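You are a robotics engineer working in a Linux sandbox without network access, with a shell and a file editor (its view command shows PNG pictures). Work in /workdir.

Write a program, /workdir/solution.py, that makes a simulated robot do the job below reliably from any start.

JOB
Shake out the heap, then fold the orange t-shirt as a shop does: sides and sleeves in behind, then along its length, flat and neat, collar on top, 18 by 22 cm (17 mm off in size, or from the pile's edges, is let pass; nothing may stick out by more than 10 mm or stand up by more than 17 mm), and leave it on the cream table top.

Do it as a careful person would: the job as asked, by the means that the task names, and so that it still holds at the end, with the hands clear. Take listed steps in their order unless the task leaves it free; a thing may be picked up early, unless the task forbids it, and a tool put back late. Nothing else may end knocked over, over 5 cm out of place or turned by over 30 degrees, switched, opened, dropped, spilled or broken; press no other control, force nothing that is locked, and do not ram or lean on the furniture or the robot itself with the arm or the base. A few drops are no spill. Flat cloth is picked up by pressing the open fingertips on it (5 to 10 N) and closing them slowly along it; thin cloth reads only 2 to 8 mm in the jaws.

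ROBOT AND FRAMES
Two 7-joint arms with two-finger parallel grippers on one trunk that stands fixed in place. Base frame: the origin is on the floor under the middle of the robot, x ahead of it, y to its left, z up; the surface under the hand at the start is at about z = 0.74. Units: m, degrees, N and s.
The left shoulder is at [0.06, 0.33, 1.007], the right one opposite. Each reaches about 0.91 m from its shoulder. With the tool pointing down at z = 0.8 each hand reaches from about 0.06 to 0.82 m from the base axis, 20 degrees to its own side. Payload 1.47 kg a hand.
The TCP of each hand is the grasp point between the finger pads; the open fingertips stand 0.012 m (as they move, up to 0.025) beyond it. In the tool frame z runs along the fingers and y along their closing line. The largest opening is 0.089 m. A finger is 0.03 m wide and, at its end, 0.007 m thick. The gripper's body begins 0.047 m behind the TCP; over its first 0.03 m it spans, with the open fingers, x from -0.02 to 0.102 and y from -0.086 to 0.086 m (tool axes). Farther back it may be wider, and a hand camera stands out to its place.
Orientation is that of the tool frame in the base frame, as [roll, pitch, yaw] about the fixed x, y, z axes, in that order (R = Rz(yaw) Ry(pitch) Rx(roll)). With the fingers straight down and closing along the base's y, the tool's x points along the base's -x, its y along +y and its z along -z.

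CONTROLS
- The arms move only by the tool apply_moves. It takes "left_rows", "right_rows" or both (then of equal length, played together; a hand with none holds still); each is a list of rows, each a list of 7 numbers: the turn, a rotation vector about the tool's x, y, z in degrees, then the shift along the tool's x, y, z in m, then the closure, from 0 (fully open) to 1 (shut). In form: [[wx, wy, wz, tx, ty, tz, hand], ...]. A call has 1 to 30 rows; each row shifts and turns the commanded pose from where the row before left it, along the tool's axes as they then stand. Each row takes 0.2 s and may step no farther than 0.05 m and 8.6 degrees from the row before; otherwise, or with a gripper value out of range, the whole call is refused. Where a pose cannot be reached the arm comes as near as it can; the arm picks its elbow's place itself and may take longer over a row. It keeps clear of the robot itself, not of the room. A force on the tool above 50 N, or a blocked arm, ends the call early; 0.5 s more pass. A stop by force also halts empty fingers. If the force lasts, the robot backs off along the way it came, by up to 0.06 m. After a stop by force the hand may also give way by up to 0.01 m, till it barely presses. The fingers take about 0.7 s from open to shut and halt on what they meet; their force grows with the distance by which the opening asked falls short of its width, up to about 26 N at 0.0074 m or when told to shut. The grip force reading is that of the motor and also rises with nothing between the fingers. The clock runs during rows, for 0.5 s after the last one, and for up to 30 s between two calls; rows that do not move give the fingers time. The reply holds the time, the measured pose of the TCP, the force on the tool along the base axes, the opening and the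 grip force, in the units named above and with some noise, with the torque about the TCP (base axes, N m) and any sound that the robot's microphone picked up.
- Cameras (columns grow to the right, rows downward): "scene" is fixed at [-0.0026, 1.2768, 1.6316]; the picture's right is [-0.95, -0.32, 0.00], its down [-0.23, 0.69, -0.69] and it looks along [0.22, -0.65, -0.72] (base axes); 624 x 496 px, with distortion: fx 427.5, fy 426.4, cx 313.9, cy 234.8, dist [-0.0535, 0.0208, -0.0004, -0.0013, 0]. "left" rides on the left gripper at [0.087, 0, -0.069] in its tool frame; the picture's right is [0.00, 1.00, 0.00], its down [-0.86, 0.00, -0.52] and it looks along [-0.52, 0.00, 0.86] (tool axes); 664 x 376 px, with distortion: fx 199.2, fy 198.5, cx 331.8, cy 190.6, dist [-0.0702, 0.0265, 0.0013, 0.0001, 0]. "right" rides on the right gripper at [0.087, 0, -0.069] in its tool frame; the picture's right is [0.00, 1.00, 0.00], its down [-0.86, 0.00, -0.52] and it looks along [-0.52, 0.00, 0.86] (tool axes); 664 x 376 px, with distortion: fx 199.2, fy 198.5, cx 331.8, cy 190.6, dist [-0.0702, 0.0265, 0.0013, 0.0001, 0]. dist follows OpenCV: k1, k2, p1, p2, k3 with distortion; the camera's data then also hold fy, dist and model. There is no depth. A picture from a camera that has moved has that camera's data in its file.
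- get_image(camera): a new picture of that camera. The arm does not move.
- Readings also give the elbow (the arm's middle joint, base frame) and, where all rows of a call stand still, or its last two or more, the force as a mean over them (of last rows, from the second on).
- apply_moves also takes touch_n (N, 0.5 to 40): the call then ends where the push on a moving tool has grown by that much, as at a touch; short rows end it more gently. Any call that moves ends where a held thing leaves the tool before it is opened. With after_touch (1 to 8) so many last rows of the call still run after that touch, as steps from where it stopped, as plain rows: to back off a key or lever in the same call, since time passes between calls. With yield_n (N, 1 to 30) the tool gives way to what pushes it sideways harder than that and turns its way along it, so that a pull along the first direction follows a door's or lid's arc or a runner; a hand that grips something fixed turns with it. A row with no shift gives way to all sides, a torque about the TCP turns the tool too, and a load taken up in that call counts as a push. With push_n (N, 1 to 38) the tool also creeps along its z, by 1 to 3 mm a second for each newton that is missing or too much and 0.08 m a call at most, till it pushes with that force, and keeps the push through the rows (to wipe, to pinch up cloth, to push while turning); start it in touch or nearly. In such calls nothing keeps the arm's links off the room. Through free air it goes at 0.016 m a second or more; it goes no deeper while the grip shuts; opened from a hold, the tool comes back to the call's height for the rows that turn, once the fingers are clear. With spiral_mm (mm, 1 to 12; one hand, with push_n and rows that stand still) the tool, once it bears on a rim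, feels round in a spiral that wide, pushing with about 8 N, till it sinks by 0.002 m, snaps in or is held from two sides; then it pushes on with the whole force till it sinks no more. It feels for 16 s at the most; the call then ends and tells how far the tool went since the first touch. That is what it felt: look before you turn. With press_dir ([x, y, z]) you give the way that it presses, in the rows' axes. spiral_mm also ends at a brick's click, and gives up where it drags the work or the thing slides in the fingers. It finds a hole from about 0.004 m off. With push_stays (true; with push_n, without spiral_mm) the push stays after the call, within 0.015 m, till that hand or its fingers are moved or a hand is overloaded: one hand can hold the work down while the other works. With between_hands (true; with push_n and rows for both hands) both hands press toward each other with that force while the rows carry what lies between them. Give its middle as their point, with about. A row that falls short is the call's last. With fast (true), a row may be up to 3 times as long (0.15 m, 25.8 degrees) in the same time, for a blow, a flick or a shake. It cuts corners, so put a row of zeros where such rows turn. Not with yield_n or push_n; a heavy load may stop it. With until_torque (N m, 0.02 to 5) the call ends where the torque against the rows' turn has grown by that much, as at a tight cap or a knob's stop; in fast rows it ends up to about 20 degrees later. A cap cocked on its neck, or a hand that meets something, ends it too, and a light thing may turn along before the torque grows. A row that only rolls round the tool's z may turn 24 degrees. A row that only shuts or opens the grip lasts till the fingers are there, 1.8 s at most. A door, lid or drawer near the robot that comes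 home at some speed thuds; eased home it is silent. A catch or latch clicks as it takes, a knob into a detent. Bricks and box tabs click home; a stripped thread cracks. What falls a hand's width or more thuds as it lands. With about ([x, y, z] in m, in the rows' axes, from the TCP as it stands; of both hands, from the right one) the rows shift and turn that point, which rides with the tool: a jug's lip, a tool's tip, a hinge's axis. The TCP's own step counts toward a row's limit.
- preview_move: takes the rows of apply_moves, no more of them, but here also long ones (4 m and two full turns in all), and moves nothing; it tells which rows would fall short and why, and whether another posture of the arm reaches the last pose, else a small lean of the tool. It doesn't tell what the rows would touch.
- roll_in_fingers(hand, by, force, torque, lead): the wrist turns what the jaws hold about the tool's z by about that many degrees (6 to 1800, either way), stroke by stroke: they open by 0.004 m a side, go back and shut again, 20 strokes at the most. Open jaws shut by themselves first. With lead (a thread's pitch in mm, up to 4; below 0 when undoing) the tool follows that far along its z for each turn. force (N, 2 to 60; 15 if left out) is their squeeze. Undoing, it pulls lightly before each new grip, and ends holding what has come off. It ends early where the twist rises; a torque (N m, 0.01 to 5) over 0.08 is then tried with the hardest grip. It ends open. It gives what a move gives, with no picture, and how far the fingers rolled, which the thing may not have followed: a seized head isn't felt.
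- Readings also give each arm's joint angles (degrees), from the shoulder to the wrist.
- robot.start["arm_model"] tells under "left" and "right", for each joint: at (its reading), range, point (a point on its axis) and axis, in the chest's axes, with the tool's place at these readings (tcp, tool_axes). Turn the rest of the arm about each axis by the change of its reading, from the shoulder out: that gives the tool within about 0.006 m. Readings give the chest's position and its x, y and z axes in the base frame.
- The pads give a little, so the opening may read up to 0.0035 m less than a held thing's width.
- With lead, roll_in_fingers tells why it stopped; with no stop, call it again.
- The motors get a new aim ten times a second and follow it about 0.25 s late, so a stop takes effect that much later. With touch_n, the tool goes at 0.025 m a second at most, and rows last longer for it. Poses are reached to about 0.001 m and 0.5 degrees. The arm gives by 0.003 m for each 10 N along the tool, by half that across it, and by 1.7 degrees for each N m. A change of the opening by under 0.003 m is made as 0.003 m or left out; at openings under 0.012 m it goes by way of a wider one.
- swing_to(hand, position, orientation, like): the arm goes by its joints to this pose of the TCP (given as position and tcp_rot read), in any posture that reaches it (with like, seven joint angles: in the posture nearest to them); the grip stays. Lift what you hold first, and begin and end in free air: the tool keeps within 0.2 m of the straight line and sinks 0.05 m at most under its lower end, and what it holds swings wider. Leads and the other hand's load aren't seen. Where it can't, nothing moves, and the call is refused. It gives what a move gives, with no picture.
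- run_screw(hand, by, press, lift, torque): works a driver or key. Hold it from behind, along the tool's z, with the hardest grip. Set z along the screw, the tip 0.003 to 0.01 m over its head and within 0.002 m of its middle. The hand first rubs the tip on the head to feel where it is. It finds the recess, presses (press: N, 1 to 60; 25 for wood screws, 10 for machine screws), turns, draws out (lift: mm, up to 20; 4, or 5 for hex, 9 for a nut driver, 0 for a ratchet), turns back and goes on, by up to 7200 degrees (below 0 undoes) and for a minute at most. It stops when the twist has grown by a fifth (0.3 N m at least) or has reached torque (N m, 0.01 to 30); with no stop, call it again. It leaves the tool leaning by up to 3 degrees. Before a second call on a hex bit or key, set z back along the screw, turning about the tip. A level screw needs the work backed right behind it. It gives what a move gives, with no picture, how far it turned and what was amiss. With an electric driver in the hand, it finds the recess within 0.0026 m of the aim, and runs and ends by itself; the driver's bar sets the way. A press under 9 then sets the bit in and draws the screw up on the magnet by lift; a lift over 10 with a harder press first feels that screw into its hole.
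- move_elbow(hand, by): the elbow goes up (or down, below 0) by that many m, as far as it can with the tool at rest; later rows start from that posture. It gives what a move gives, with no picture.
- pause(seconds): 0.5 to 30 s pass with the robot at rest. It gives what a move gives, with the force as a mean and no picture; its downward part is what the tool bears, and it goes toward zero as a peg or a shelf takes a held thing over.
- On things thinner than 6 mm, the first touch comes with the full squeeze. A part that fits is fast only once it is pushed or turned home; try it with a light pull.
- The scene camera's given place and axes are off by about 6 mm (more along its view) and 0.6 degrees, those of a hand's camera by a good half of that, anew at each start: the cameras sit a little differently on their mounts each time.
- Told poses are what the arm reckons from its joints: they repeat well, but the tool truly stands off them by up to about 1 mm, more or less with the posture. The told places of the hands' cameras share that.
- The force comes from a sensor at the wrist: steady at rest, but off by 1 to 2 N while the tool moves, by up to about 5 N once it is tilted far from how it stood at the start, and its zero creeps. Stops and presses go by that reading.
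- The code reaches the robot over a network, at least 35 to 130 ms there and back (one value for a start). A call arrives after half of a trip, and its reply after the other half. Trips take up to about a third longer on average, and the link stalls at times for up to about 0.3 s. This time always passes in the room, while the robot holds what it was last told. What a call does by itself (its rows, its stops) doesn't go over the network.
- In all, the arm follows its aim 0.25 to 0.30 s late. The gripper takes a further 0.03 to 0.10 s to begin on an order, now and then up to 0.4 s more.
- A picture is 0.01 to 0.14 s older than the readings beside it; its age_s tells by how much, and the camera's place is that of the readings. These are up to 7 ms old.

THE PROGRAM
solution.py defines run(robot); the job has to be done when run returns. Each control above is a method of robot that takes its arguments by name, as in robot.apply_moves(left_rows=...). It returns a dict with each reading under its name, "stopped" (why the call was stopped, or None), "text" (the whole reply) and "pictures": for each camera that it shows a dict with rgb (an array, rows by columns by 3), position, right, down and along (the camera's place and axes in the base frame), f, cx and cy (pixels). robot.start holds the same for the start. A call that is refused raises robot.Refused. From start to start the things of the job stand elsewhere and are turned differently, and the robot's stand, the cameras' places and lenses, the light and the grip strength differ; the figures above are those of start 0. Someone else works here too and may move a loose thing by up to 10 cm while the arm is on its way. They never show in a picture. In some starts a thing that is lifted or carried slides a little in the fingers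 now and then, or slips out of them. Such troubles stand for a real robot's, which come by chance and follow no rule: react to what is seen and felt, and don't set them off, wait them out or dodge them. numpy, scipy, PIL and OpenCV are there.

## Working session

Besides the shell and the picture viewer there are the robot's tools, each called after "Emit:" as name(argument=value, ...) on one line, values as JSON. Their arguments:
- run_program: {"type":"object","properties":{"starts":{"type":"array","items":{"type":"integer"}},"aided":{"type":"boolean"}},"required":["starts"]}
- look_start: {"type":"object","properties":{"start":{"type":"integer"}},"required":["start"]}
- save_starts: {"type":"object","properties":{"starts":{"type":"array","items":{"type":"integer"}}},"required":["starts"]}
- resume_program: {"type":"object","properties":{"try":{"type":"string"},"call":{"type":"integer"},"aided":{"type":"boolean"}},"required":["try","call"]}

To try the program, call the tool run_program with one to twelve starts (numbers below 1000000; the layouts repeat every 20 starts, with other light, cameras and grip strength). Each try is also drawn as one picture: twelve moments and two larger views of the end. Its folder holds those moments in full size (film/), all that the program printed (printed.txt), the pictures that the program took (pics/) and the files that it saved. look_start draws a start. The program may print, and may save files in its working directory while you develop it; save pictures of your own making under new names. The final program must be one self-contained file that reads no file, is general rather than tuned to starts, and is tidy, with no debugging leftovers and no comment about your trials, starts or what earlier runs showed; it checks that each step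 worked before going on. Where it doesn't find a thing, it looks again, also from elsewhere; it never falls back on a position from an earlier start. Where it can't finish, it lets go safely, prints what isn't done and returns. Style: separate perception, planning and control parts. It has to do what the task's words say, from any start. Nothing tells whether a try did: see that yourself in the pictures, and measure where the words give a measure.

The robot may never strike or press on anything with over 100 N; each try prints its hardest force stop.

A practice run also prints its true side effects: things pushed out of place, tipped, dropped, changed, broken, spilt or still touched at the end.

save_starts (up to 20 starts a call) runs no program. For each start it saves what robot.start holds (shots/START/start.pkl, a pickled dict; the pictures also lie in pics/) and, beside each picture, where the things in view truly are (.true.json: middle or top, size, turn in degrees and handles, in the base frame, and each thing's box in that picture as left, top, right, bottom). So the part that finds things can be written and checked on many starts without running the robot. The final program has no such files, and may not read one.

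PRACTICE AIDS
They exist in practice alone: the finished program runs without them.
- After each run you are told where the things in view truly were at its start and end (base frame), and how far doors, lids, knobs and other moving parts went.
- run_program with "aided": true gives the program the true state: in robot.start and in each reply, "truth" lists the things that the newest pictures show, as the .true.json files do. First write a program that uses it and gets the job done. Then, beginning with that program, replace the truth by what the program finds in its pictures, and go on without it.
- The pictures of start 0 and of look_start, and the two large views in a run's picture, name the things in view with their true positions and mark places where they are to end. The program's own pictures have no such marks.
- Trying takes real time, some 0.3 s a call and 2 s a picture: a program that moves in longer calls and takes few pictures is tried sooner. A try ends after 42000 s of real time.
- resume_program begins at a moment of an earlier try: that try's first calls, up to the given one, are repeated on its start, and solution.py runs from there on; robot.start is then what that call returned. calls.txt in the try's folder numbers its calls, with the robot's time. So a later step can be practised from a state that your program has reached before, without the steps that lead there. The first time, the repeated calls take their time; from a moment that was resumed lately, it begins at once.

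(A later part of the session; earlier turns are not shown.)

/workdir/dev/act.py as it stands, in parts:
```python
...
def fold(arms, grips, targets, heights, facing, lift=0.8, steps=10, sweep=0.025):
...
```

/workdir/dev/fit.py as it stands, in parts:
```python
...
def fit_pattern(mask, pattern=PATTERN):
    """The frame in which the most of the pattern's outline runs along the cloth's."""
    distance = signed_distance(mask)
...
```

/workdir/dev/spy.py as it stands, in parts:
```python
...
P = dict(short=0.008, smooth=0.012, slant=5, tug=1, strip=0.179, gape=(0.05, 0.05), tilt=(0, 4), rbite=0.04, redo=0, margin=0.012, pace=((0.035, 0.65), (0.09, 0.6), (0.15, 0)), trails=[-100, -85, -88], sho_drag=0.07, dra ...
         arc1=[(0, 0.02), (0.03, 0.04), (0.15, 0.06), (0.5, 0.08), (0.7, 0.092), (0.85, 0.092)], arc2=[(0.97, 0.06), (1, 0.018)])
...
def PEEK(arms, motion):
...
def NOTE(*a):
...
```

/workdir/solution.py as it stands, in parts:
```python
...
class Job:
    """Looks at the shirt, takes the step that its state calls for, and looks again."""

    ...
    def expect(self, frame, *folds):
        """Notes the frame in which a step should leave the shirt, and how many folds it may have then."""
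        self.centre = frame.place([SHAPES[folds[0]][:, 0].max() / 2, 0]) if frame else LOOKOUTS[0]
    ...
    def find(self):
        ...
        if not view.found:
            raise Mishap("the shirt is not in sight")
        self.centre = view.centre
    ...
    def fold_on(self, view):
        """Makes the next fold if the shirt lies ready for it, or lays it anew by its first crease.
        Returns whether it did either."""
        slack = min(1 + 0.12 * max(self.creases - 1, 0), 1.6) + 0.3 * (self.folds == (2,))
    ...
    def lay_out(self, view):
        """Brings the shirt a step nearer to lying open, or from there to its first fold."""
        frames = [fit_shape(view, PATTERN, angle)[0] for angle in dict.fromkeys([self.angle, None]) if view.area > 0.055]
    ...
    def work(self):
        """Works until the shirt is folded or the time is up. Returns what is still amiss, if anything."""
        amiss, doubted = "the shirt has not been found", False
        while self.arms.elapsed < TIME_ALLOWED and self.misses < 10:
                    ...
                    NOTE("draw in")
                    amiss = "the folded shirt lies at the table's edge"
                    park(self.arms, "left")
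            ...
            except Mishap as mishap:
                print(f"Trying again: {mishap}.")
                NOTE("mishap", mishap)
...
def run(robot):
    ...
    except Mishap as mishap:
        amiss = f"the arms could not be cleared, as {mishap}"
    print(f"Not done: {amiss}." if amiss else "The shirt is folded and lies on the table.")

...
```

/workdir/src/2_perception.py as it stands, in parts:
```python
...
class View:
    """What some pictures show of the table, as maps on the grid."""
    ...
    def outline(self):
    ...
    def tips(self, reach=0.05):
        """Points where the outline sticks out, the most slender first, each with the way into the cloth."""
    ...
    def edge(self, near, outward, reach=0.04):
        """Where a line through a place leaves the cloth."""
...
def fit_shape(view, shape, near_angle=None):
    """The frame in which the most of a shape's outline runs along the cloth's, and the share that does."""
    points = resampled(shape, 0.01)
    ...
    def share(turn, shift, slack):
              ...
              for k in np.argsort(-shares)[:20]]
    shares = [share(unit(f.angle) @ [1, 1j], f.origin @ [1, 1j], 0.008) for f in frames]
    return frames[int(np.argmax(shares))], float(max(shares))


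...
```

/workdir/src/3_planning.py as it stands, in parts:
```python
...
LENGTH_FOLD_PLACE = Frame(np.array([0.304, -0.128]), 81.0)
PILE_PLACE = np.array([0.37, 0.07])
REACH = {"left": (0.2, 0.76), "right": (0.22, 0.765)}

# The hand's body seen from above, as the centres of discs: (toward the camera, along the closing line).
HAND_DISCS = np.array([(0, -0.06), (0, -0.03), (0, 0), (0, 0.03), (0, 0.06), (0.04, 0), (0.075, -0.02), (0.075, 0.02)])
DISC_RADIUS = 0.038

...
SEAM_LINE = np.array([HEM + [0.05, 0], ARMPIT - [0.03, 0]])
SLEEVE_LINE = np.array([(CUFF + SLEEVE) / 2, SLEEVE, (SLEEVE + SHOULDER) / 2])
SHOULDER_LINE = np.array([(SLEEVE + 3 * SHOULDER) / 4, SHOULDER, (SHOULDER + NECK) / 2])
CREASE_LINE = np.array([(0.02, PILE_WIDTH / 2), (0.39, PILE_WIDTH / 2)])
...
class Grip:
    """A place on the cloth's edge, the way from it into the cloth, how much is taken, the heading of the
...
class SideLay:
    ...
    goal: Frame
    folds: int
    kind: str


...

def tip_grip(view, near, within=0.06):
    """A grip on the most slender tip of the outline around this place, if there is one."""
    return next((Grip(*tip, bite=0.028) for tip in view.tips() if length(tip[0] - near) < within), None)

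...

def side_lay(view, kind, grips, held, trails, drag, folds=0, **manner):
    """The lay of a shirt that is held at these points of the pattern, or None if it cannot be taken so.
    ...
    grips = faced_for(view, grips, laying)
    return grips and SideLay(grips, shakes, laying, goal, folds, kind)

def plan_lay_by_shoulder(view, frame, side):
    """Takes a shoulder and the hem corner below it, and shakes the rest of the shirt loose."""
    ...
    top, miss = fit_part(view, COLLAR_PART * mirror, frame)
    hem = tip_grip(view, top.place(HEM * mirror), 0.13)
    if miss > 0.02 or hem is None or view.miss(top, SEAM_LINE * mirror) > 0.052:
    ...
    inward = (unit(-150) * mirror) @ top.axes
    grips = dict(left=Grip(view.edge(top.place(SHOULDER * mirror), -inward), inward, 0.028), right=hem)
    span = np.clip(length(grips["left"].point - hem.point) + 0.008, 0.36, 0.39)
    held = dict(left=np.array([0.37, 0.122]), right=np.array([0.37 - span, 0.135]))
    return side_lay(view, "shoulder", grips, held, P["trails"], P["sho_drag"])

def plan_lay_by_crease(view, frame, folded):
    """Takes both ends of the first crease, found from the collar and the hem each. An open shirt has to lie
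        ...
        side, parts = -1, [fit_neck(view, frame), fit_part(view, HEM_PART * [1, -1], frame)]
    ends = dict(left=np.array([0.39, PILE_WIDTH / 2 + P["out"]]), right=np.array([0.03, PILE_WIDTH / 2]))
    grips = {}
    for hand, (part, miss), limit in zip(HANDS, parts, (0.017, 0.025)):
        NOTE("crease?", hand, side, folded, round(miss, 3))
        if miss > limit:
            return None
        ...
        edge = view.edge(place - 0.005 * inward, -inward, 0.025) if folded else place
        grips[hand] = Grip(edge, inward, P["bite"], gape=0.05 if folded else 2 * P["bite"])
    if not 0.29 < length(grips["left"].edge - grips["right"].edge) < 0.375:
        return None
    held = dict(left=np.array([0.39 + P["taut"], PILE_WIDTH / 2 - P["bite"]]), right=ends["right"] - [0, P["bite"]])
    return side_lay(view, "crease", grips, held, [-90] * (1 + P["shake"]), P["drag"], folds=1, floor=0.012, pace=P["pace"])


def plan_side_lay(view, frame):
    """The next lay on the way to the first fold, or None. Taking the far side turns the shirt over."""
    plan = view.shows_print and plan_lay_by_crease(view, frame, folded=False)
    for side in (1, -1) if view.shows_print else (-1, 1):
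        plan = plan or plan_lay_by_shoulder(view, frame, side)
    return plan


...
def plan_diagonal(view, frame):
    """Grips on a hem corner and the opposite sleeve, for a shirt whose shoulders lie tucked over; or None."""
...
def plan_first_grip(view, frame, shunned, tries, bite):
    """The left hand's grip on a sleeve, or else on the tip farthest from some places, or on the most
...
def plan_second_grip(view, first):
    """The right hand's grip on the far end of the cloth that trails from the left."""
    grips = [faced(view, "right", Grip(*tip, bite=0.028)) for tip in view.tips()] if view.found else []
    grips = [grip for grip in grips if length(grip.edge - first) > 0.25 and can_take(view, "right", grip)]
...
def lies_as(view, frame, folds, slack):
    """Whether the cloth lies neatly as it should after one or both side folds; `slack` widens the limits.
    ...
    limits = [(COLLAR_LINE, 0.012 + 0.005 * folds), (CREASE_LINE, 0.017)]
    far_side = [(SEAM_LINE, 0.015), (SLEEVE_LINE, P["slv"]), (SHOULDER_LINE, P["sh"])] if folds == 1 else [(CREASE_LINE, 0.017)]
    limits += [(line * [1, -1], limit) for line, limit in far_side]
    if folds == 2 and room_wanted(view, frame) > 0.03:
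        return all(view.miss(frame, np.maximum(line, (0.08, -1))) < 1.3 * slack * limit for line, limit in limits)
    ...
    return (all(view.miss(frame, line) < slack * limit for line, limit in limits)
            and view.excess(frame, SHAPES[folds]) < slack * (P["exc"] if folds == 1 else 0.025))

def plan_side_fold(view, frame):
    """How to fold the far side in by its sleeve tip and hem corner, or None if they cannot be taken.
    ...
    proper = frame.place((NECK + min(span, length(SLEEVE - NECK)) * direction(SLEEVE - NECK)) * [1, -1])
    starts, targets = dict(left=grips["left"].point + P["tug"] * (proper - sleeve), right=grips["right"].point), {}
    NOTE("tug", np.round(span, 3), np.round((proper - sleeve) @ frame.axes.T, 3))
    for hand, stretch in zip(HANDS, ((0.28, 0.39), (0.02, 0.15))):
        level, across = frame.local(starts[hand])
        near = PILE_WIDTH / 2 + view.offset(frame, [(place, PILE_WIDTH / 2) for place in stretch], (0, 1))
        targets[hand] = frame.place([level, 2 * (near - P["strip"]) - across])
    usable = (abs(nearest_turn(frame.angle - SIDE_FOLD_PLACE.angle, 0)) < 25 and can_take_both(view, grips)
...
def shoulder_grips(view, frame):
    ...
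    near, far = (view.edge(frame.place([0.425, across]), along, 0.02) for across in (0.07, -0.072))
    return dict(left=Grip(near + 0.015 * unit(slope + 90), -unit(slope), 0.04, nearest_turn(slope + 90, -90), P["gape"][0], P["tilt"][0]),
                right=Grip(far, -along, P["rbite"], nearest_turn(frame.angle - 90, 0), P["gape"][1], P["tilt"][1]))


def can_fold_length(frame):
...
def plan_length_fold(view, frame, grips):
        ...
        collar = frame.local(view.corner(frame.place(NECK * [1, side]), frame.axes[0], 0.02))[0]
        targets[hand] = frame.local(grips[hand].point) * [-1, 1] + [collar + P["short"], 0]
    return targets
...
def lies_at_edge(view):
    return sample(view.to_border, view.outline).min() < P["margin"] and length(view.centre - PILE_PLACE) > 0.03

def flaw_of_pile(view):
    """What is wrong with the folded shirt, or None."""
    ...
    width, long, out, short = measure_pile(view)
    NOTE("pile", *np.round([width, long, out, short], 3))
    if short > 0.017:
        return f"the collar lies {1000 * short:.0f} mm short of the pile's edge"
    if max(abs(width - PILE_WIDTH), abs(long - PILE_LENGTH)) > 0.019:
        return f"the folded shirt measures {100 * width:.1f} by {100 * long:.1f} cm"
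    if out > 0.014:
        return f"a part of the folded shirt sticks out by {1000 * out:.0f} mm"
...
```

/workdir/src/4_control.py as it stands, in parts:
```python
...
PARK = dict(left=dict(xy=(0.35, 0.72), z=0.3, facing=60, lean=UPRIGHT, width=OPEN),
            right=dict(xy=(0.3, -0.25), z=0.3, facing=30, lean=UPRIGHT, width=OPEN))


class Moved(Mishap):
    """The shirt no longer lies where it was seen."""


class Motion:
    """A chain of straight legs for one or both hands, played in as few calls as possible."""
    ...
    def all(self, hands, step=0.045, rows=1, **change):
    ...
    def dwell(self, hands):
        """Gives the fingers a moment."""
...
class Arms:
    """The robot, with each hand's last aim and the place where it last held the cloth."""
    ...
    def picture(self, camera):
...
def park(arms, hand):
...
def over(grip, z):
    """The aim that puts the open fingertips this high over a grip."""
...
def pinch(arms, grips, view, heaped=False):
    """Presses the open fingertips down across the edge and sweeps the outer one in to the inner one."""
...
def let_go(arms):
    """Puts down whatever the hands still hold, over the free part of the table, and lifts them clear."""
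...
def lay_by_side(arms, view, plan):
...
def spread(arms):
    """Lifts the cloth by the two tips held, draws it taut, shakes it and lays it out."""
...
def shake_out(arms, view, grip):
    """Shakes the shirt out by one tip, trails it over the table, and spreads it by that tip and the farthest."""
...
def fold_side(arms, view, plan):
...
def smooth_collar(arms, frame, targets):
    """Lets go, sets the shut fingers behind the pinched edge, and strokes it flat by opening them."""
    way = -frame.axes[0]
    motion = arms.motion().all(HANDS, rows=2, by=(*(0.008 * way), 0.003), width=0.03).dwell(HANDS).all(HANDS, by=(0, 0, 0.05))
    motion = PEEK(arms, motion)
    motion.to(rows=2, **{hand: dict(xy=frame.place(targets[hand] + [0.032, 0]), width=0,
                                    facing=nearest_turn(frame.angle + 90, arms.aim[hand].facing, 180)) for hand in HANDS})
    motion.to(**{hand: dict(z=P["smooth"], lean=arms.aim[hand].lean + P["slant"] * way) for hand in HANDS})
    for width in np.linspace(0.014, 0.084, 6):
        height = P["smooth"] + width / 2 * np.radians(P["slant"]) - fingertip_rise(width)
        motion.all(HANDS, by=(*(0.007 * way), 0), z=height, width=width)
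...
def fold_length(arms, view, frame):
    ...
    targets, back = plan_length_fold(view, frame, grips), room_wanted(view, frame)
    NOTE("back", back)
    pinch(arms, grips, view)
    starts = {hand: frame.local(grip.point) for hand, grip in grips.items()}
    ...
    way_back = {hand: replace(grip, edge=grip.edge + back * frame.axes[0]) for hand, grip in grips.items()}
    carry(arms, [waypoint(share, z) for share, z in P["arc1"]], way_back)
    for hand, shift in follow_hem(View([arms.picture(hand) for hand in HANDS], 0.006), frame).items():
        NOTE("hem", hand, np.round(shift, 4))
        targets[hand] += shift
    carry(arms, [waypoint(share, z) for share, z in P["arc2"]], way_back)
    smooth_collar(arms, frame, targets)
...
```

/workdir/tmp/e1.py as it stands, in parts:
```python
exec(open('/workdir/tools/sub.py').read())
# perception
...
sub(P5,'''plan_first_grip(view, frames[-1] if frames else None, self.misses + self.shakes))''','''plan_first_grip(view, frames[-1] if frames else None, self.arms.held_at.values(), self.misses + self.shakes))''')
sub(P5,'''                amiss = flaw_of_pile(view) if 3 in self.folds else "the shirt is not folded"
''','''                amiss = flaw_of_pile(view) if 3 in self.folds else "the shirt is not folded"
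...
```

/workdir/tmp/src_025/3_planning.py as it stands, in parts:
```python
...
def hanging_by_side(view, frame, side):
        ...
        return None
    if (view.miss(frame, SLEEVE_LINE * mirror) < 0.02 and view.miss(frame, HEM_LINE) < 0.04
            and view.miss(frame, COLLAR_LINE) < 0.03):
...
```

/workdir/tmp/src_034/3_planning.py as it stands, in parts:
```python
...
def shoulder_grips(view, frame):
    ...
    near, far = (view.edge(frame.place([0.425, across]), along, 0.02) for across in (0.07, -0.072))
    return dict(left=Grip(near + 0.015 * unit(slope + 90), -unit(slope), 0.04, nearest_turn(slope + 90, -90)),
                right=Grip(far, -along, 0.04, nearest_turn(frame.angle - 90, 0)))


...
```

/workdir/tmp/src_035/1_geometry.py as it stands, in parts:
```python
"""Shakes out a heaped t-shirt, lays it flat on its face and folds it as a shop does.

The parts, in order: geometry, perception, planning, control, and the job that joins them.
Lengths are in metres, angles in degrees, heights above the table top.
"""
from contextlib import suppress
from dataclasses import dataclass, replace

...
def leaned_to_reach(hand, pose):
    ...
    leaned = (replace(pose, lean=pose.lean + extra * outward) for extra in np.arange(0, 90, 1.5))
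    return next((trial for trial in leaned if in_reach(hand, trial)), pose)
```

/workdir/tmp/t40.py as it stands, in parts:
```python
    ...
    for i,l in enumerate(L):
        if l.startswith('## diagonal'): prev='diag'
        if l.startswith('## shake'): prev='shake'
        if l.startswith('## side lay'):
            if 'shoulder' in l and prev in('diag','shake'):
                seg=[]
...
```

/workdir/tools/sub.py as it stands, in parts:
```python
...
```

```bash
cd /workdir; cp -r src tmp/src_038; cat > tmp/e39.py <<'E'
exec(open('/workdir/tools/sub.py').read())
sub(P1,'''"""Shakes out a heaped t-shirt, lays it flat on its face and folds it as a shop does.

The parts, in order: geometry, perception, planning, control, and the job that joins them.
Lengths are in metres, angles in degrees, heights above the table top.
"""
''','''"""Shakes out a heaped t-shirt and folds it as a shop does.

The shirt is shaken out and laid face up. It is then lifted along its first crease and laid on its face,
which folds one side in behind; the other side is folded in after it, and the collar end over onto the hem.
The robot looks at the shirt after every step, and shakes it out anew if it does not lie as it should.

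The parts, in order: geometry, perception, planning, control, and the job that joins them.
Lengths are in metres, angles in degrees, heights above the table top.
"""
''')
sub(P1,'''    return next((trial for trial in leaned if in_reach(hand, trial)), pose)



''','''    return next((trial for trial in leaned if in_reach(hand, trial)), pose)


''')
# planning
sub(P3,'''    folds: int
    kind: str
''','''    folds: int
''')
sub(P3,'''def tip_grip(view, near, within=0.06):''','''def tip_grip(view, near, within=0.06, bite=TIP_BITE):''')
sub(P3,'''(Grip(*tip, bite=0.028) for tip in view.tips() if length''','''(Grip(*tip, bite=bite) for tip in view.tips() if length''')
sub(P3,'''Grip(*tip, bite=0.028)) for tip in view.tips()] if view.found''','''Grip(*tip, bite=TIP_BITE)) for tip in view.tips()] if view.found''')
sub(P3,'''REACH = {"left": (0.2, 0.76), "right": (0.22, 0.765)}
''','''REACH = {"left": (0.2, 0.76), "right": (0.22, 0.765)}

# How much cloth is taken: at a tip, at a corner whose neighbouring layers have to stay free, and at a crease.
TIP_BITE, CORNER_BITE, CREASE_BITE = 0.028, 0.022, 0.035
''')
sub(P3,'def side_lay(view, kind, grips,','def side_lay(view, grips,')
sub(P3,'laying, goal, folds, kind)','laying, goal, folds)')
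sub(P3,'top.place(HEM * mirror), 0.13)','top.place(HEM * mirror), 0.13, CORNER_BITE)')
sub(P3,'-inward), inward, 0.028), right=hem)','-inward), inward, TIP_BITE), right=hem)')
sub(P3,'side_lay(view, "shoulder", grips, held, P["trails"], P["sho_drag"])','side_lay(view, grips, held, trails=[-100, -85, -88], drag=0.07)')
sub(P3,'PILE_WIDTH / 2 + P["out"]]','PILE_WIDTH / 2 + 0.006]')
sub(P3,'''        NOTE("crease?", hand, side, folded, round(miss, 3))
''','')
sub(P3,'Grip(edge, inward, P["bite"], gape=0.05 if folded else 2 * P["bite"])','Grip(edge, inward, CREASE_BITE, gape=0.05 if folded else 2 * CREASE_BITE)')
sub(P3,'''    held = dict(left=np.array([0.39 + P["taut"], PILE_WIDTH / 2 - P["bite"]]), right=ends["right"] - [0, P["bite"]])
    return side_lay(view, "crease", grips, held, [-90] * (1 + P["shake"]), P["drag"], folds=1, floor=0.012, pace=P["pace"])
''','''    held = {hand: np.array([ends[hand][0] + stretch, PILE_WIDTH / 2 - CREASE_BITE])
            for hand, stretch in zip(HANDS, (0.012, 0))}
    return side_lay(view, grips, held, trails=[-90], drag=0.1, folds=1, floor=0.012,
                    pace=((0.035, 0.65), (0.09, 0.6), (0.15, 0)))
''')
sub(P3,'''def plan_side_lay(view, frame):
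    """The next lay on the way to the first fold, or None. Taking the far side turns the shirt over."""
    plan = view.shows_print and plan_lay_by_crease(view, frame, folded=False)
    for side in (1, -1) if view.shows_print else (-1, 1):
        plan = plan or plan_lay_by_shoulder(view, frame, side)
    return plan
''','''def plan_side_lay(view, frame, lays):
    """The next lay on the way to the first fold, given the lays since the shake-out; or None.
    Taking the far side turns the shirt over. A lay by a shoulder rolls the front against the back,
    so there are no more of them than it takes to bring the shirt face up."""
    plan = view.shows_print and lays["crease"] < 2 and plan_lay_by_crease(view, frame, folded=False)
    if not lays["crease"] and lays["shoulder"] < (1 if view.shows_print else 2):
        for side in (1, -1) if view.shows_print else (-1, 1):
            plan = plan or plan_lay_by_shoulder(view, frame, side)
    return plan
''')
sub(P3,'''    far_side = [(SEAM_LINE, 0.015), (SLEEVE_LINE, P["slv"]), (SHOULDER_LINE, P["sh"])] if folds == 1 else [(CREASE_LINE, 0.017)]
    limits += [(line * [1, -1], limit) for line, limit in far_side]
''','''    open_side = [(SEAM_LINE, 0.015), (SLEEVE_LINE, 0.046), (SHOULDER_LINE, 0.022)]
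    limits += [(line * [1, -1], limit) for line, limit in (open_side if folds == 1 else limits[1:])]
''')
sub(P3,'(P["exc"] if folds == 1 else 0.025)','(0.04 if folds == 1 else 0.025)')
sub(P3,'grips["left"].point + P["tug"] * (proper - sleeve), right','grips["left"].point + proper - sleeve, right')
sub(P3,'''    NOTE("tug", np.round(span, 3), np.round((proper - sleeve) @ frame.axes.T, 3))
''','')
sub(P3,'2 * (near - P["strip"]) - across','2 * (near - PILE_WIDTH + 0.001) - across')
sub(P3,'''    return dict(left=Grip(near + 0.015 * unit(slope + 90), -unit(slope), 0.04, nearest_turn(slope + 90, -90), P["gape"][0], P["tilt"][0]),
                right=Grip(far, -along, P["rbite"], nearest_turn(frame.angle - 90, 0), P["gape"][1], P["tilt"][1]))
''','''    return dict(left=Grip(near + 0.015 * unit(slope + 90), -unit(slope), 0.04, nearest_turn(slope + 90, -90)),
                right=Grip(far, -along, 0.04, nearest_turn(frame.angle - 90, 0), tilt=4))
''')
sub(P3,'[collar + P["short"], 0]','[collar + 0.002, 0]')
sub(P3,'< P["margin"] and','< 0.02 and')
sub(P3,'''    NOTE("pile", *np.round([width, long, out, short], 3))
    if short > 0.017:''','''    if short > 0.019:''')
sub(P3,'''    if max(abs(width - PILE_WIDTH), abs(long - PILE_LENGTH)) > 0.019:''','''    if abs(width - PILE_WIDTH) > 0.016 or not -0.019 < long - PILE_LENGTH < 0.013:''')
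sub(P3,'if out > 0.014:','if out > 0.01:')
# control
sub(P4,'''    motion = arms.motion().all(HANDS, rows=2, by=(*(0.008 * way), 0.003), width=0.03).dwell(HANDS).all(HANDS, by=(0, 0, 0.05))
    motion = PEEK(arms, motion)
''','''    motion = arms.motion().all(HANDS, rows=2, by=(*(0.008 * way), 0.003), width=0.03).dwell(HANDS)
    motion.all(HANDS, by=(0, 0, 0.05))
''')
sub(P4,'''    way = -frame.axes[0]
''','''    way, level, slant = -frame.axes[0], 0.012, 5
''')
sub(P4,'z=P["smooth"], lean=arms.aim[hand].lean + P["slant"] * way','z=level, lean=arms.aim[hand].lean + slant * way')
sub(P4,'P["smooth"] + width / 2 * np.radians(P["slant"])','level + width / 2 * np.radians(slant)')
sub(P4,'''    NOTE("back", back)
''','')
sub(P4,'''        NOTE("hem", hand, np.round(shift, 4))
''','')
sub(P4,'P["arc1"]','ROLL_OVER'); sub(P4,'P["arc2"]','SET_DOWN')
sub(P4,'''width=OPEN))


class Moved''','''width=OPEN))

# The fold along the length, as (share of the way, height). It keeps low, so that the sleeves roll over flat.
ROLL_OVER = [(0, 0.02), (0.03, 0.04), (0.15, 0.06), (0.5, 0.08), (0.7, 0.092), (0.85, 0.092)]
SET_DOWN = [(0.97, 0.06), (1, 0.018)]


class Moved''')
sub(P1,'from contextlib import suppress\n','from collections import Counter\nfrom contextlib import suppress\n')
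E
python3 tmp/e39.py && cat > src/5_job.py <<'E'
# ---------------------------------------------------------------------------------------------
# The job
# ---------------------------------------------------------------------------------------------

TIME_ALLOWED, TIME_TO_REDO = 1100, 350
LOOKOUTS = [(0.44, 0.28), (0.50, 0.65), (0.50, 0.0)]

# By the number of folds: the height from which the shirt is looked at, and that of its outline.
SURVEY_HEIGHTS = (0.5, 0.48, 0.43, 0.32)
OUTLINE_HEIGHTS = (0.003, 0.004, 0.005, 0.018)


class Job:
    """Looks at the shirt, takes the step that its state calls for, and looks again."""

    def __init__(self, arms):
        self.arms = arms
        overview = View([arms.picture("scene")])
        self.centre = overview.centre if overview.found else LOOKOUTS[0]
        self.angle, self.folds = None, ()
        self.lays, self.shakes, self.misses = Counter(), 0, 0

    def expect(self, frame, *folds):
        """Notes the frame in which a step should leave the shirt, and how many folds it may have then."""
        self.centre = frame.place([SHAPES[folds[0]][:, 0].max() / 2, 0]) if frame else LOOKOUTS[0]
        self.angle, self.folds = frame and frame.angle, folds

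    def find(self):
        folds = max(self.folds, default=0)
        view = View(survey(self.arms, self.centre, SURVEY_HEIGHTS[folds]), OUTLINE_HEIGHTS[folds])
        for lookout in LOOKOUTS:
            if view.whole:
                break
            view = View(survey(self.arms, view.centre if view.found else lookout, 0.54), OUTLINE_HEIGHTS[folds])
        if not view.found:
            raise Mishap("the shirt is not in sight")
        self.centre = view.centre
        return view

    def start_over(self, view, frame):
        """Shakes the shirt out. A pile is taken by its hem alone, which lies lowest at the collar's end."""
        shunned, bite = self.arms.held_at.values(), TIP_BITE
        if 3 in self.folds:
            shunned, bite = [Frame(view.centre, self.angle).place([0.1, -0.03])], 0.02
        self.angle, self.folds = None, ()
        shake_out(self.arms, view, plan_first_grip(view, frame, shunned, self.misses + self.shakes, bite))
        self.expect(None)
        self.lays.clear()
        self.shakes += 1

    def lay(self, view, plan):
        self.expect(plan.goal, plan.folds)
        lay_by_side(self.arms, view, plan)
        self.lays["crease" if plan.folds else "shoulder"] += 1
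        self.shakes = 0

    def lay_out(self, view):
        """Brings the shirt a step nearer to lying open, or from there to its first fold."""
        angles = dict.fromkeys([self.angle, None]) if view.area > 0.055 else ()
        frames = [fit_shape(view, PATTERN, angle) for angle in angles]
        for frame in frames if self.misses < 3 else ():
            plan = plan_side_lay(view, frame, self.lays)
            if plan:
                self.lay(view, plan)
                return
            diagonal = not self.lays and plan_diagonal(view, frame)
            if diagonal:
                self.expect(None)
                pinch(self.arms, diagonal, view)
                spread(self.arms)
                self.lays["diagonal"] += 1
                return
        self.start_over(view, frames[-1] if frames else None)

    def fold_strip(self, view, frame):
        """Folds the strip along its length, or first slides it to where both hands reach its ends."""
        self.folds = (2,)
        if can_fold_length(frame):
            self.expect(frame, 3, 2)
            self.expect(fold_length(self.arms, view, frame), 3)
        else:
            slide(self.arms, frame, LENGTH_FOLD_PLACE, at=0.075, thickness=0.006)
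            self.expect(LENGTH_FOLD_PLACE, 2)

    def fold_on(self, view):
        """Makes the next fold if the shirt lies ready for it, or lays it anew by its first crease.
        Returns whether it did either. The limits widen as the time runs out, and once the strip has passed."""
        slack = 1 + 0.4 * self.arms.elapsed / TIME_ALLOWED + 0.25 * (self.folds == (2,))
        frames = {folds: fit_shape(view, SHAPES[folds], self.angle) for folds in self.folds if folds in (1, 2)}
        if view.shows_print or not frames:
            return False
        if 2 in frames and lies_as(view, frames[2], 2, slack):
            self.fold_strip(view, frames[2])
            return True
        plan = 1 in frames and lies_as(view, frames[1], 1, slack) and plan_side_fold(view, frames[1])
        if plan:
            self.expect(frames[1], 2, 1)
            fold_side(self.arms, view, plan)
            return True
        plan = self.lays["crease"] < 2 and plan_lay_by_crease(view, frames[max(frames)], folded=True)
        if plan:
            self.lay(view, plan)
        return bool(plan)

    def draw_in(self, view):
        """Slides the pile away from the table's edge."""
        park(self.arms, "left")
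        slide(self.arms, Frame(view.centre, self.angle), Frame(PILE_PLACE, self.angle), at=0, thickness=0.013)
        self.centre = PILE_PLACE

    def work(self):
        """Works until the shirt is folded or the time is up. Returns what is still amiss, if anything."""
        amiss, doubted = "the shirt has not been found", False
        while self.arms.elapsed < TIME_ALLOWED and self.misses < 10:
            try:
                view = self.find()
                view.confirmed, doubted = doubted, False
                amiss = flaw_of_pile(view) if 3 in self.folds else "the shirt is not folded"
                too_late = self.folds == (3,) and self.arms.elapsed > TIME_ALLOWED - TIME_TO_REDO
                if amiss and not too_late:
                    if self.folds == (3,):
                        print(f"Starting over: {amiss}.")
                    if not self.fold_on(view):
                        self.lay_out(view)
                elif lies_at_edge(view):
                    amiss = amiss or "the folded shirt lies at the table's edge"
                    self.draw_in(view)
                else:
                    break
                self.misses = 0
            except Moved:
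                doubted = True
            except Mishap as mishap:
                print(f"Trying again: {mishap}.")
                self.misses += 1
                let_go(self.arms)
        return amiss


def run(robot):
    arms = Arms(robot)
    try:
        amiss = Job(arms).work()
        for hand in HANDS:
            park(arms, hand)
    except Mishap as mishap:
        amiss = f"the arms could not be cleared, as {mishap}"
    print(f"Not done: {amiss}." if amiss else "The shirt is folded and lies on the table.")
E
python3 - <<'E'
exec(open('/workdir/tools/sub.py').read())
sub(P2,'''runs along the cloth's, and the share that does."""''','''runs along the cloth's."""''')
sub(P2,'''    shares = [share(unit(f.angle) @ [1, 1j], f.origin @ [1, 1j], 0.008) for f in frames]
    return frames[int(np.argmax(shares))], float(max(shares))
''','''    return max(frames, key=lambda frame: share(unit(frame.angle) @ [1, 1j], frame.origin @ [1, 1j], 0.008))
''')
E
grep -n 'P\[\|NOTE\|PEEK\|STEREO\|MISSES' src/*.py; cat tools/dry2.py; awk 'length>120{print FILENAME": "FNR": "length}' src/*.py; ls runs/038_start60 runs/038_start60/pics | head -60; cat runs/038_start60/pics/$(ls runs/038_start60/pics | grep json | sed -n 5p)
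```

```text
src/3_planning.py:167:    return side_lay(view, "shoulder", grips, held, P["trails"], P["sho_drag"])
src/3_planning.py:178:    ends = dict(left=np.array([0.39, PILE_WIDTH / 2 + P["out"]]), right=np.array([0.03, PILE_WIDTH / 2]))
src/3_planning.py:181:        NOTE("crease?", hand, side, folded, round(miss, 3))
src/3_planning.py:186:        grips[hand] = Grip(edge, inward, P["bite"], gape=0.05 if folded else 2 * P["bite"])
src/3_planning.py:189:    held = dict(left=np.array([0.39 + P["taut"], PILE_WIDTH / 2 - P["bite"]]), right=ends["right"] - [0, P["bite"]])
src/3_planning.py:190:    return side_lay(view, "crease", grips, held, [-90] * (1 + P["shake"]), P["drag"], folds=1, floor=0.012, pace=P["pace"])
src/3_planning.py:255:    far_side = [(SEAM_LINE, 0.015), (SLEEVE_LINE, P["slv"]), (SHOULDER_LINE, P["sh"])] if folds == 1 else [(CREASE_LINE, 0.017)]
src/3_planning.py:261:            and view.excess(frame, SHAPES[folds]) < slack * (P["exc"] if folds == 1 else 0.025))
src/3_planning.py:274:    starts, targets = dict(left=grips["left"].point + P["tug"] * (proper - sleeve), right=grips["right"].point), {}
src/3_planning.py:275:    NOTE("tug", np.round(span, 3), np.round((proper - sleeve) @ frame.axes.T, 3))
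src/3_planning.py:279:        targets[hand] = frame.place([level, 2 * (near - P["strip"]) - across])
src/3_planning.py:290:    return dict(left=Grip(near + 0.015 * unit(slope + 90), -unit(slope), 0.04, nearest_turn(slope + 90, -90), P["gape"][0], P["tilt"][0]),
src/3_planning.py:291:                right=Grip(far, -along, P["rbite"], nearest_turn(frame.angle - 90, 0), P["gape"][1], P["tilt"][1]))
src/3_planning.py:305:        targets[hand] = frame.local(grips[hand].point) * [-1, 1] + [collar + P["short"], 0]
src/3_planning.py:317:    return sample(view.to_border, view.outline).min() < P["margin"] and length(view.centre - PILE_PLACE) > 0.03
src/3_planning.py:325:    NOTE("pile", *np.round([width, long, out, short], 3))
src/4_control.py:367:    motion = PEEK(arms, motion)
src/4_control.py:370:    motion.to(**{hand: dict(z=P["smooth"], lean=arms.aim[hand].lean + P["slant"] * way) for hand in HANDS})
src/4_control.py:372:        height = P["smooth"] + width / 2 * np.radians(P["slant"]) - fingertip_rise(width)
src/4_control.py:381:    NOTE("back", back)
src/4_control.py:395:    carry(arms, [waypoint(share, z) for share, z in P["arc1"]], way_back)
src/4_control.py:397:        NOTE("hem", hand, np.round(shift, 4))
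src/4_control.py:399:    carry(arms, [waypoint(share, z) for share, z in P["arc2"]], way_back)
src/5_job.py:37:        NOTE("side lay", plan.kind, plan.goal, plan.laying.drag)
src/5_job.py:50:            NOTE("fold?", folds, frame, slack, lies_as(view, frame, folds, slack), MISSES(view, frame, folds))
src/5_job.py:67:        plan = self.relays < P["relays"] and plan_lay_by_crease(view, frames[self.folds[0]], folded=True)
src/5_job.py:82:                NOTE("diagonal", frame)
src/5_job.py:88:        NOTE("shake out", frames, view.area, self.misses)
src/5_job.py:106:                if 3 in self.folds: amiss = STEREO(self.arms, view, amiss)
src/5_job.py:107:                NOTE("state", self.folds, round(view.area, 4), view.shows_print, amiss)
src/5_job.py:109:                    NOTE("draw in")
src/5_job.py:120:                NOTE("moved")
src/5_job.py:124:                NOTE("mishap", mishap)
"""Dry run of the whole job with canned pictures."""
import sys, os, pickle, glob, numpy as np
sys.path[:0]=['/workdir','/workdir/tools']
from fake import Fake
D='/workdir/tmp/001_start2'; os.makedirs(D,exist_ok=True); os.chdir(D)
import solution as S
def L(r,*n,s=2): return [dict(pickle.load(open(glob.glob(f'/workdir/runs/{r:03d}_start{s}/p{k:03d}_*.pkl')[0],'rb'))[0],opening=0.089) for k in n]
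P6=sorted(glob.glob('/workdir/runs/006_start2/p*_left.pkl')); n=[int(os.path.basename(f)[1:4]) for f in P6]
tr=[int(os.path.basename(f)[1:4]) for f in sorted(glob.glob('/workdir/runs/006_start2/p*_right.pkl'))]
def V(r,s,k):
    fs=[int(os.path.basename(f)[1:4]) for f in sorted(glob.glob(f'/workdir/runs/{r:03d}_start{s}/p*_left.pkl'))]
    return L(r,*[f for f in fs if f<=k][-2:],s=s)
def T(ps,a,b):
    from scipy.spatial.transform import Rotation as R
    r=R.from_euler('z',b.angle-a.angle,degrees=True)
    return [dict(p,position=r.apply(np.array(p['position'])-[*a.origin,0])+[*b.origin,0],**{k:r.apply(p[k]) for k in ('right','down','along')}) for p in ps]
strip=V(29,5,164); f=S.fit_shape(S.View(strip,0.005),S.SHAPES[2],75)[0]
seq=[L(6,*n[:2]),V(29,2,42),V(29,2,58),V(29,5,106),V(29,5,140),V(29,5,155),T(strip,f,S.LENGTH_FOLD_PLACE),V(35,41,138),V(29,5,181)]
S.room_wanted=lambda *a: float(os.environ.get('BACK',0))
sv,lk=S.survey,S.look
def survey(a,c,h): sv(a,c,h); return seq.pop(0)
def look(a,hand,*r): p=lk(a,hand,*r); return L(6,tr[0])[0] if hand=='right' else p
S.survey,S.look=survey,look; S.View.agrees_with=lambda *a,**k:True; S.View.whole=True
S.run(Fake(2,ik=len(sys.argv)>1)); print(open('log.txt').read())
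src/2_perception.py: 195: 121
src/2_perception.py: 214: 128
src/3_planning.py: 128: 121
src/3_planning.py: 190: 123
src/3_planning.py: 213: 132
src/3_planning.py: 227: 123
src/3_planning.py: 255: 128
src/3_planning.py: 290: 138
src/3_planning.py: 311: 128
src/4_control.py: 345: 125
src/4_control.py: 366: 126
src/4_control.py: 369: 122
src/5_job.py: 75: 121
src/5_job.py: 94: 131
src/5_job.py: 112: 122
runs/038_start60:
calls.txt
film
film.png
log.txt
p001_scene.pkl
p005_left.pkl
p007_left.pkl
p009_left.pkl
p018_right.pkl
p023_right.pkl
p038_left.pkl
p040_left.pkl
p046_left.pkl
p047_right.pkl
p060_left.pkl
p064_left.pkl
p066_left.pkl
p070_left.pkl
p073_left.pkl
p074_right.pkl
p085_left.pkl
p087_left.pkl
p090_left.pkl
p091_right.pkl
p101_left.pkl
p105_left.pkl
p108_left.pkl
p109_right.pkl
p117_left.pkl
p119_left.pkl
p126_left.pkl
p128_left.pkl
p134_left.pkl
p135_right.pkl
p139_left.pkl
p140_right.pkl
p143_left.pkl
p144_right.pkl
p148_left.pkl
p150_left.pkl
p152_left.pkl
p154_left.pkl
p166_left.pkl
p168_left.pkl
p170_left.pkl
p172_left.pkl
p174_scene.pkl
pics
printed.txt
solution.py

runs/038_start60/pics:
000_left.json
000_left.png
000_right.json
000_right.png
000_scene.json
000_scene.png
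001_scene.json
{"position": [0.6302, 0.4756, 1.2377], "right": [0.9997, -0.004, 0.023], "down": [-0.012, -0.933, 0.3596], "along": [0.02, -0.3598, -0.9328], "f": 199.2, "cx": 331.8, "cy": 190.6, "fy": 198.5, "dist": [-0.0702, 0.0265, 0.0013, 0.0001, 0], "model": "radial", "age_s": 0.048}Traceback (most recent call last):
  File "/workdir/tmp/e39.py", line 17, in <module>
    sub(P1,'''    return next((trial for trial in leaned if in_reach(hand, trial)), pose)
    ~~~^^^^^^^^^^^^^^^^^^^^^^^^^^^^^^^^^^^^^^^^^^^^^^^^^^^^^^^^^^^^^^^^^^^^^^^^^^^^^^^^^^
    
    
    ...<4 lines>...
    
    
    ''')
    ^^^^
  File "<string>", line 2, in sub
AssertionError: ('/workdir/src/1_geometry.py', 0, '    return next((trial for trial in leaned if in_reach(hand, trial)), pose)\n\n\n\n')
```

```bash
cd /workdir; cp tmp/src_038/1_geometry.py src/; python3 - <<'E'
s=open('tmp/e39.py').read()
a=s.index("sub(P1,'''    return next((trial"); b=s.index('# planning')
open('tmp/e39.py','w').write(s[:a]+s[b:])
E
python3 tmp/e39.py; cat > src/5_job.py <<'E'
# ---------------------------------------------------------------------------------------------
# The job
# ---------------------------------------------------------------------------------------------

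TIME_ALLOWED, TIME_TO_REDO = 1100, 350
LOOKOUTS = [(0.44, 0.28), (0.50, 0.65), (0.50, 0.0)]

# By the number of folds: the height from which the shirt is looked at, and that of its outline.
SURVEY_HEIGHTS = (0.5, 0.48, 0.43, 0.32)
OUTLINE_HEIGHTS = (0.003, 0.004, 0.005, 0.018)


class Job:
    """Looks at the shirt, takes the step that its state calls for, and looks again."""

    def __init__(self, arms):
        self.arms = arms
        overview = View([arms.picture("scene")])
        self.centre = overview.centre if overview.found else LOOKOUTS[0]
        self.angle, self.folds = None, ()
        self.lays, self.shakes, self.misses = Counter(), 0, 0

    def expect(self, frame, *folds):
        """Notes the frame in which a step should leave the shirt, and how many folds it may have then."""
        self.centre = frame.place([SHAPES[folds[0]][:, 0].max() / 2, 0]) if frame else LOOKOUTS[0]
        self.angle, self.folds = frame and frame.angle, folds

    def find(self):
        folds = max(self.folds, default=0)
        view = View(survey(self.arms, self.centre, SURVEY_HEIGHTS[folds]), OUTLINE_HEIGHTS[folds])
        for lookout in LOOKOUTS:
            if view.whole:
                break
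            view = View(survey(self.arms, view.centre if view.found else lookout, 0.54), OUTLINE_HEIGHTS[folds])
        if not view.found:
            raise Mishap("the shirt is not in sight")
        self.centre = view.centre
        return view

    def start_over(self, view, frame):
        """Shakes the shirt out. A pile is taken by its hem alone, which lies lowest at the collar's end."""
        shunned, bite = self.arms.held_at.values(), TIP_BITE
        if 3 in self.folds:
            shunned, bite = [Frame(view.centre, self.angle).place([0.1, -0.03])], 0.02
        self.angle, self.folds = None, ()
        shake_out(self.arms, view, plan_first_grip(view, frame, shunned, self.misses + self.shakes, bite))
        self.expect(None)
        self.lays.clear()
        self.shakes += 1

    def lay(self, view, plan):
        self.expect(plan.goal, plan.folds)
        lay_by_side(self.arms, view, plan)
        self.lays["crease" if plan.folds else "shoulder"] += 1
        self.shakes = 0

    def lay_out(self, view):
        """Brings the shirt a step nearer to lying open, or from there to its first fold."""
        angles = dict.fromkeys([self.angle, None]) if view.area > 0.055 else ()
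        frames = [fit_shape(view, PATTERN, angle) for angle in angles]
        for frame in frames if self.misses < 3 else ():
            plan = plan_side_lay(view, frame, self.lays)
            if plan:
                self.lay(view, plan)
                return
            diagonal = not self.lays and plan_diagonal(view, frame)
            if diagonal:
                self.expect(None)
                pinch(self.arms, diagonal, view)
                spread(self.arms)
                self.lays["diagonal"] += 1
                return
        self.start_over(view, frames[-1] if frames else None)

    def fold_strip(self, view, frame):
        """Folds the strip along its length, or first slides it to where both hands reach its ends."""
        self.folds = (2,)
        if can_fold_length(frame):
            self.expect(frame, 3, 2)
            self.expect(fold_length(self.arms, view, frame), 3)
        else:
            slide(self.arms, frame, LENGTH_FOLD_PLACE, at=0.075, thickness=0.006)
            self.expect(LENGTH_FOLD_PLACE, 2)

    def fold_on(self, view):
        """Makes the next fold if the shirt lies ready for it, or lays it anew by its first crease.
        Returns whether it did either. The limits widen as the time runs out, and once the strip has passed."""
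        slack = 1 + 0.4 * self.arms.elapsed / TIME_ALLOWED + 0.25 * (self.folds == (2,))
        frames = {folds: fit_shape(view, SHAPES[folds], self.angle) for folds in self.folds if folds in (1, 2)}
        if view.shows_print or not frames:
            return False
        if 2 in frames and lies_as(view, frames[2], 2, slack):
            self.fold_strip(view, frames[2])
            return True
        plan = 1 in frames and lies_as(view, frames[1], 1, slack) and plan_side_fold(view, frames[1])
        if plan:
            self.expect(frames[1], 2, 1)
            fold_side(self.arms, view, plan)
            return True
        plan = self.lays["crease"] < 2 and plan_lay_by_crease(view, frames[max(frames)], folded=True)
        if plan:
            self.lay(view, plan)
        return bool(plan)

    def draw_in(self, view):
        """Slides the pile away from the table's edge."""
        park(self.arms, "left")
        slide(self.arms, Frame(view.centre, self.angle), Frame(PILE_PLACE, self.angle), at=0, thickness=0.013)
        self.centre = PILE_PLACE

    def work(self):
        """Works until the shirt is folded or the time is up. Returns what is still amiss, if anything."""
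        amiss, doubted = "the shirt has not been found", False
        while self.arms.elapsed < TIME_ALLOWED and self.misses < 10:
            try:
                view = self.find()
                view.confirmed, doubted = doubted, False
                amiss = flaw_of_pile(view) if 3 in self.folds else "the shirt is not folded"
                too_late = self.folds == (3,) and self.arms.elapsed > TIME_ALLOWED - TIME_TO_REDO
                if amiss and not too_late:
                    if self.folds == (3,):
                        print(f"Starting over: {amiss}.")
                    if not self.fold_on(view):
                        self.lay_out(view)
                elif lies_at_edge(view):
                    amiss = amiss or "the folded shirt lies at the table's edge"
                    self.draw_in(view)
                else:
                    break
                self.misses = 0
            except Moved:
                doubted = True
            except Mishap as mishap:
                print(f"Trying again: {mishap}.")
                self.misses += 1
                let_go(self.arms)
        return amiss


def run(robot):
    arms = Arms(robot)
    try:
        amiss = Job(arms).work()
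        for hand in HANDS:
            park(arms, hand)
    except Mishap as mishap:
        amiss = f"the arms could not be cleared, as {mishap}"
    print(f"Not done: {amiss}." if amiss else "The shirt is folded and lies on the table.")
E
grep -n 'P\[\|NOTE\|PEEK\|STEREO\|MISSES' src/*.py;  awk 'length>120{print FILENAME":"FNR": "$0}' src/*.py; diff tmp/src_038/2_perception.py src/2_perception.py; cat tools/fake.py; for f in src/*.py; do tail -c 30 $f | od -c | tail -3; done
```

```text
src/2_perception.py:195:     trials = sorted((moved(*step) for step in np.mgrid[-0.06:0.061:0.015, -0.03:0.031:0.015, -12:13:6].reshape(3, -1).T),
src/2_perception.py:214:             fits.append(((misses[best] ** 2).mean(), Frame(rim[best] - around.place(point), angle), np.abs(misses[best]).max()))
src/3_planning.py:130:     """The place, shifted as little as keeps the shirt and the hands on its far side off the tub and the table's edge."""
src/3_planning.py:219:         grips = dict(left=tip_grip(view, frame.place(SLEEVE * [1, -side]), 0.1), right=tip_grip(view, frame.place(HEM * [1, side])))
src/3_planning.py:233:         sleeves = [frame.place(SLEEVE * [1, side]) for side in (1, -1) if view.miss(frame, SLEEVE_LINE * [1, side]) < 0.03]
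src/3_planning.py:316:     near, far = (view.offset(frame, np.array([(0.03, side), (0.1, side)]) * [1, PILE_WIDTH / 2], (0, side)) for side in (1, -1))
src/4_control.py:349:                        z=max(heights[hand] * min(1, 2 * t / np.pi) + 0.4 * np.sin(t) * length(targets[hand] - start), 0.009))
src/4_control.py:373:                                     facing=nearest_turn(frame.angle + 90, arms.aim[hand].facing, 180)) for hand in HANDS})
157c157
<     """The frame in which the most of a shape's outline runs along the cloth's, and the share that does."""
---
>     """The frame in which the most of a shape's outline runs along the cloth's."""
180,181c180
<     shares = [share(unit(f.angle) @ [1, 1j], f.origin @ [1, 1j], 0.008) for f in frames]
<     return frames[int(np.argmax(shares))], float(max(shares))
---
>     return max(frames, key=lambda frame: share(unit(frame.angle) @ [1, 1j], frame.origin @ [1, 1j], 0.008))
"""Dry run without physics: checks row limits and reach."""
import sys, pickle, json, numpy as np, os
sys.path.insert(0,'/workdir/tools'); import kin
from scipy.spatial.transform import Rotation as Rot
class Fake:
    class Refused(Exception): pass
    def __init__(s,no,truth=None,ik=True):
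        s.start=pickle.load(open(f'/workdir/shots/{no}/start.pkl','rb')); s.ik=ik
        s.start['truth']=json.load(open(f'/workdir/shots/{no}/pics/000_scene.true.json'))['things']
        s.cur=dict(s.start); s.q={h:np.array(s.start[h+'_joint angles']) for h in ('left','right')}; s.truth=truth
    def apply_moves(s,fast=False,**kw):
        s.cur=dict(s.cur); k=3 if fast else 1
        for h in ('left','right'):
            rows=kw.get(h+'_rows')
            if not rows: continue
            assert 1<=len(rows)<=30; n=len(rows)
            p=np.array(s.cur[h+'_position']); r=Rot.from_euler('xyz',s.cur[h+'_tcp_rot'],degrees=True)
            for i,row in enumerate(rows):
                assert np.linalg.norm(row[:3])<=8.6*k and np.linalg.norm(row[3:6])<=0.05*k and 0<=row[6]<=1,row
                p=p+r.apply(row[3:6]); r=r*Rot.from_rotvec(row[:3],degrees=True)
                if s.ik and (i%2==0 or i==n-1):
                    s.q[h],e,a=kin.ik(h,p,r.as_matrix(),s.q[h])
                    if e>0.002 or a>1: print('   !! reach',h,i,p.round(3),round(e,3),round(a,1),s.q[h].round())
            s.cur[h+'_position']=[round(float(v),4) for v in p]; s.cur[h+'_tcp_rot']=list(r.as_euler('xyz',degrees=True)); s.cur[h+'_width']=round(max(0.004,0.089*(1-row[6])),4)
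            s.cur[h+'_joint angles']=list(s.q[h].round(1))
        s.cur['clock']=round(s.cur['clock']+0.2*n+0.6,1); s.cur['pictures']={}; s.cur['text']=''
        return s.cur
    def swing_to(s,hand,position,orientation,like):
        s.cur=dict(s.cur); s.q[hand],e,a=kin.ik(hand,np.array(position),Rot.from_euler('xyz',orientation,degrees=True).as_matrix(),like)
        s.cur[hand+'_position']=position; s.cur[hand+'_tcp_rot']=orientation; s.cur['text']=''; s.cur['clock']+=2
        s.cur[hand+'_elbow']=[0.06,0.33 if hand=='left' else -0.33,1.3]
        return s.cur
    def pause(s,seconds): return s.cur
    def get_image(s,camera):
        d=dict(s.cur); d['pictures']={c:s.start['pictures']['left'] for c in ('left','right','scene')}
        if s.truth: d['truth']=[s.truth]
        return d
0000000   _   r   e   a   c   h   (   h   a   n   d   ,       t   r   i
0000020   a   l   )   )   ,       p   o   s   e   )  \n  \n  \n
0000036
0000000   t   h   e   s   t       -       u   s   u   a   l   )   .   m
0000020   a   x   (   )   ,       s   h   o   r   t  \n  \n  \n
0000036
0000000   u   t   :   .   0   f   }       m   m   "  \n                
0000020   r   e   t   u   r   n       N   o   n   e  \n  \n  \n
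0000036
0000000   m   e   ,       t   a   r   g   e   t   s   )  \n            
0000020       r   e   t   u   r   n       f   r   a   m   e  \n
0000036
0000000   l   d   e   d       a   n   d       l   i   e   s       o   n
0000020       t   h   e       t   a   b   l   e   .   "   )  \n
0000036
```

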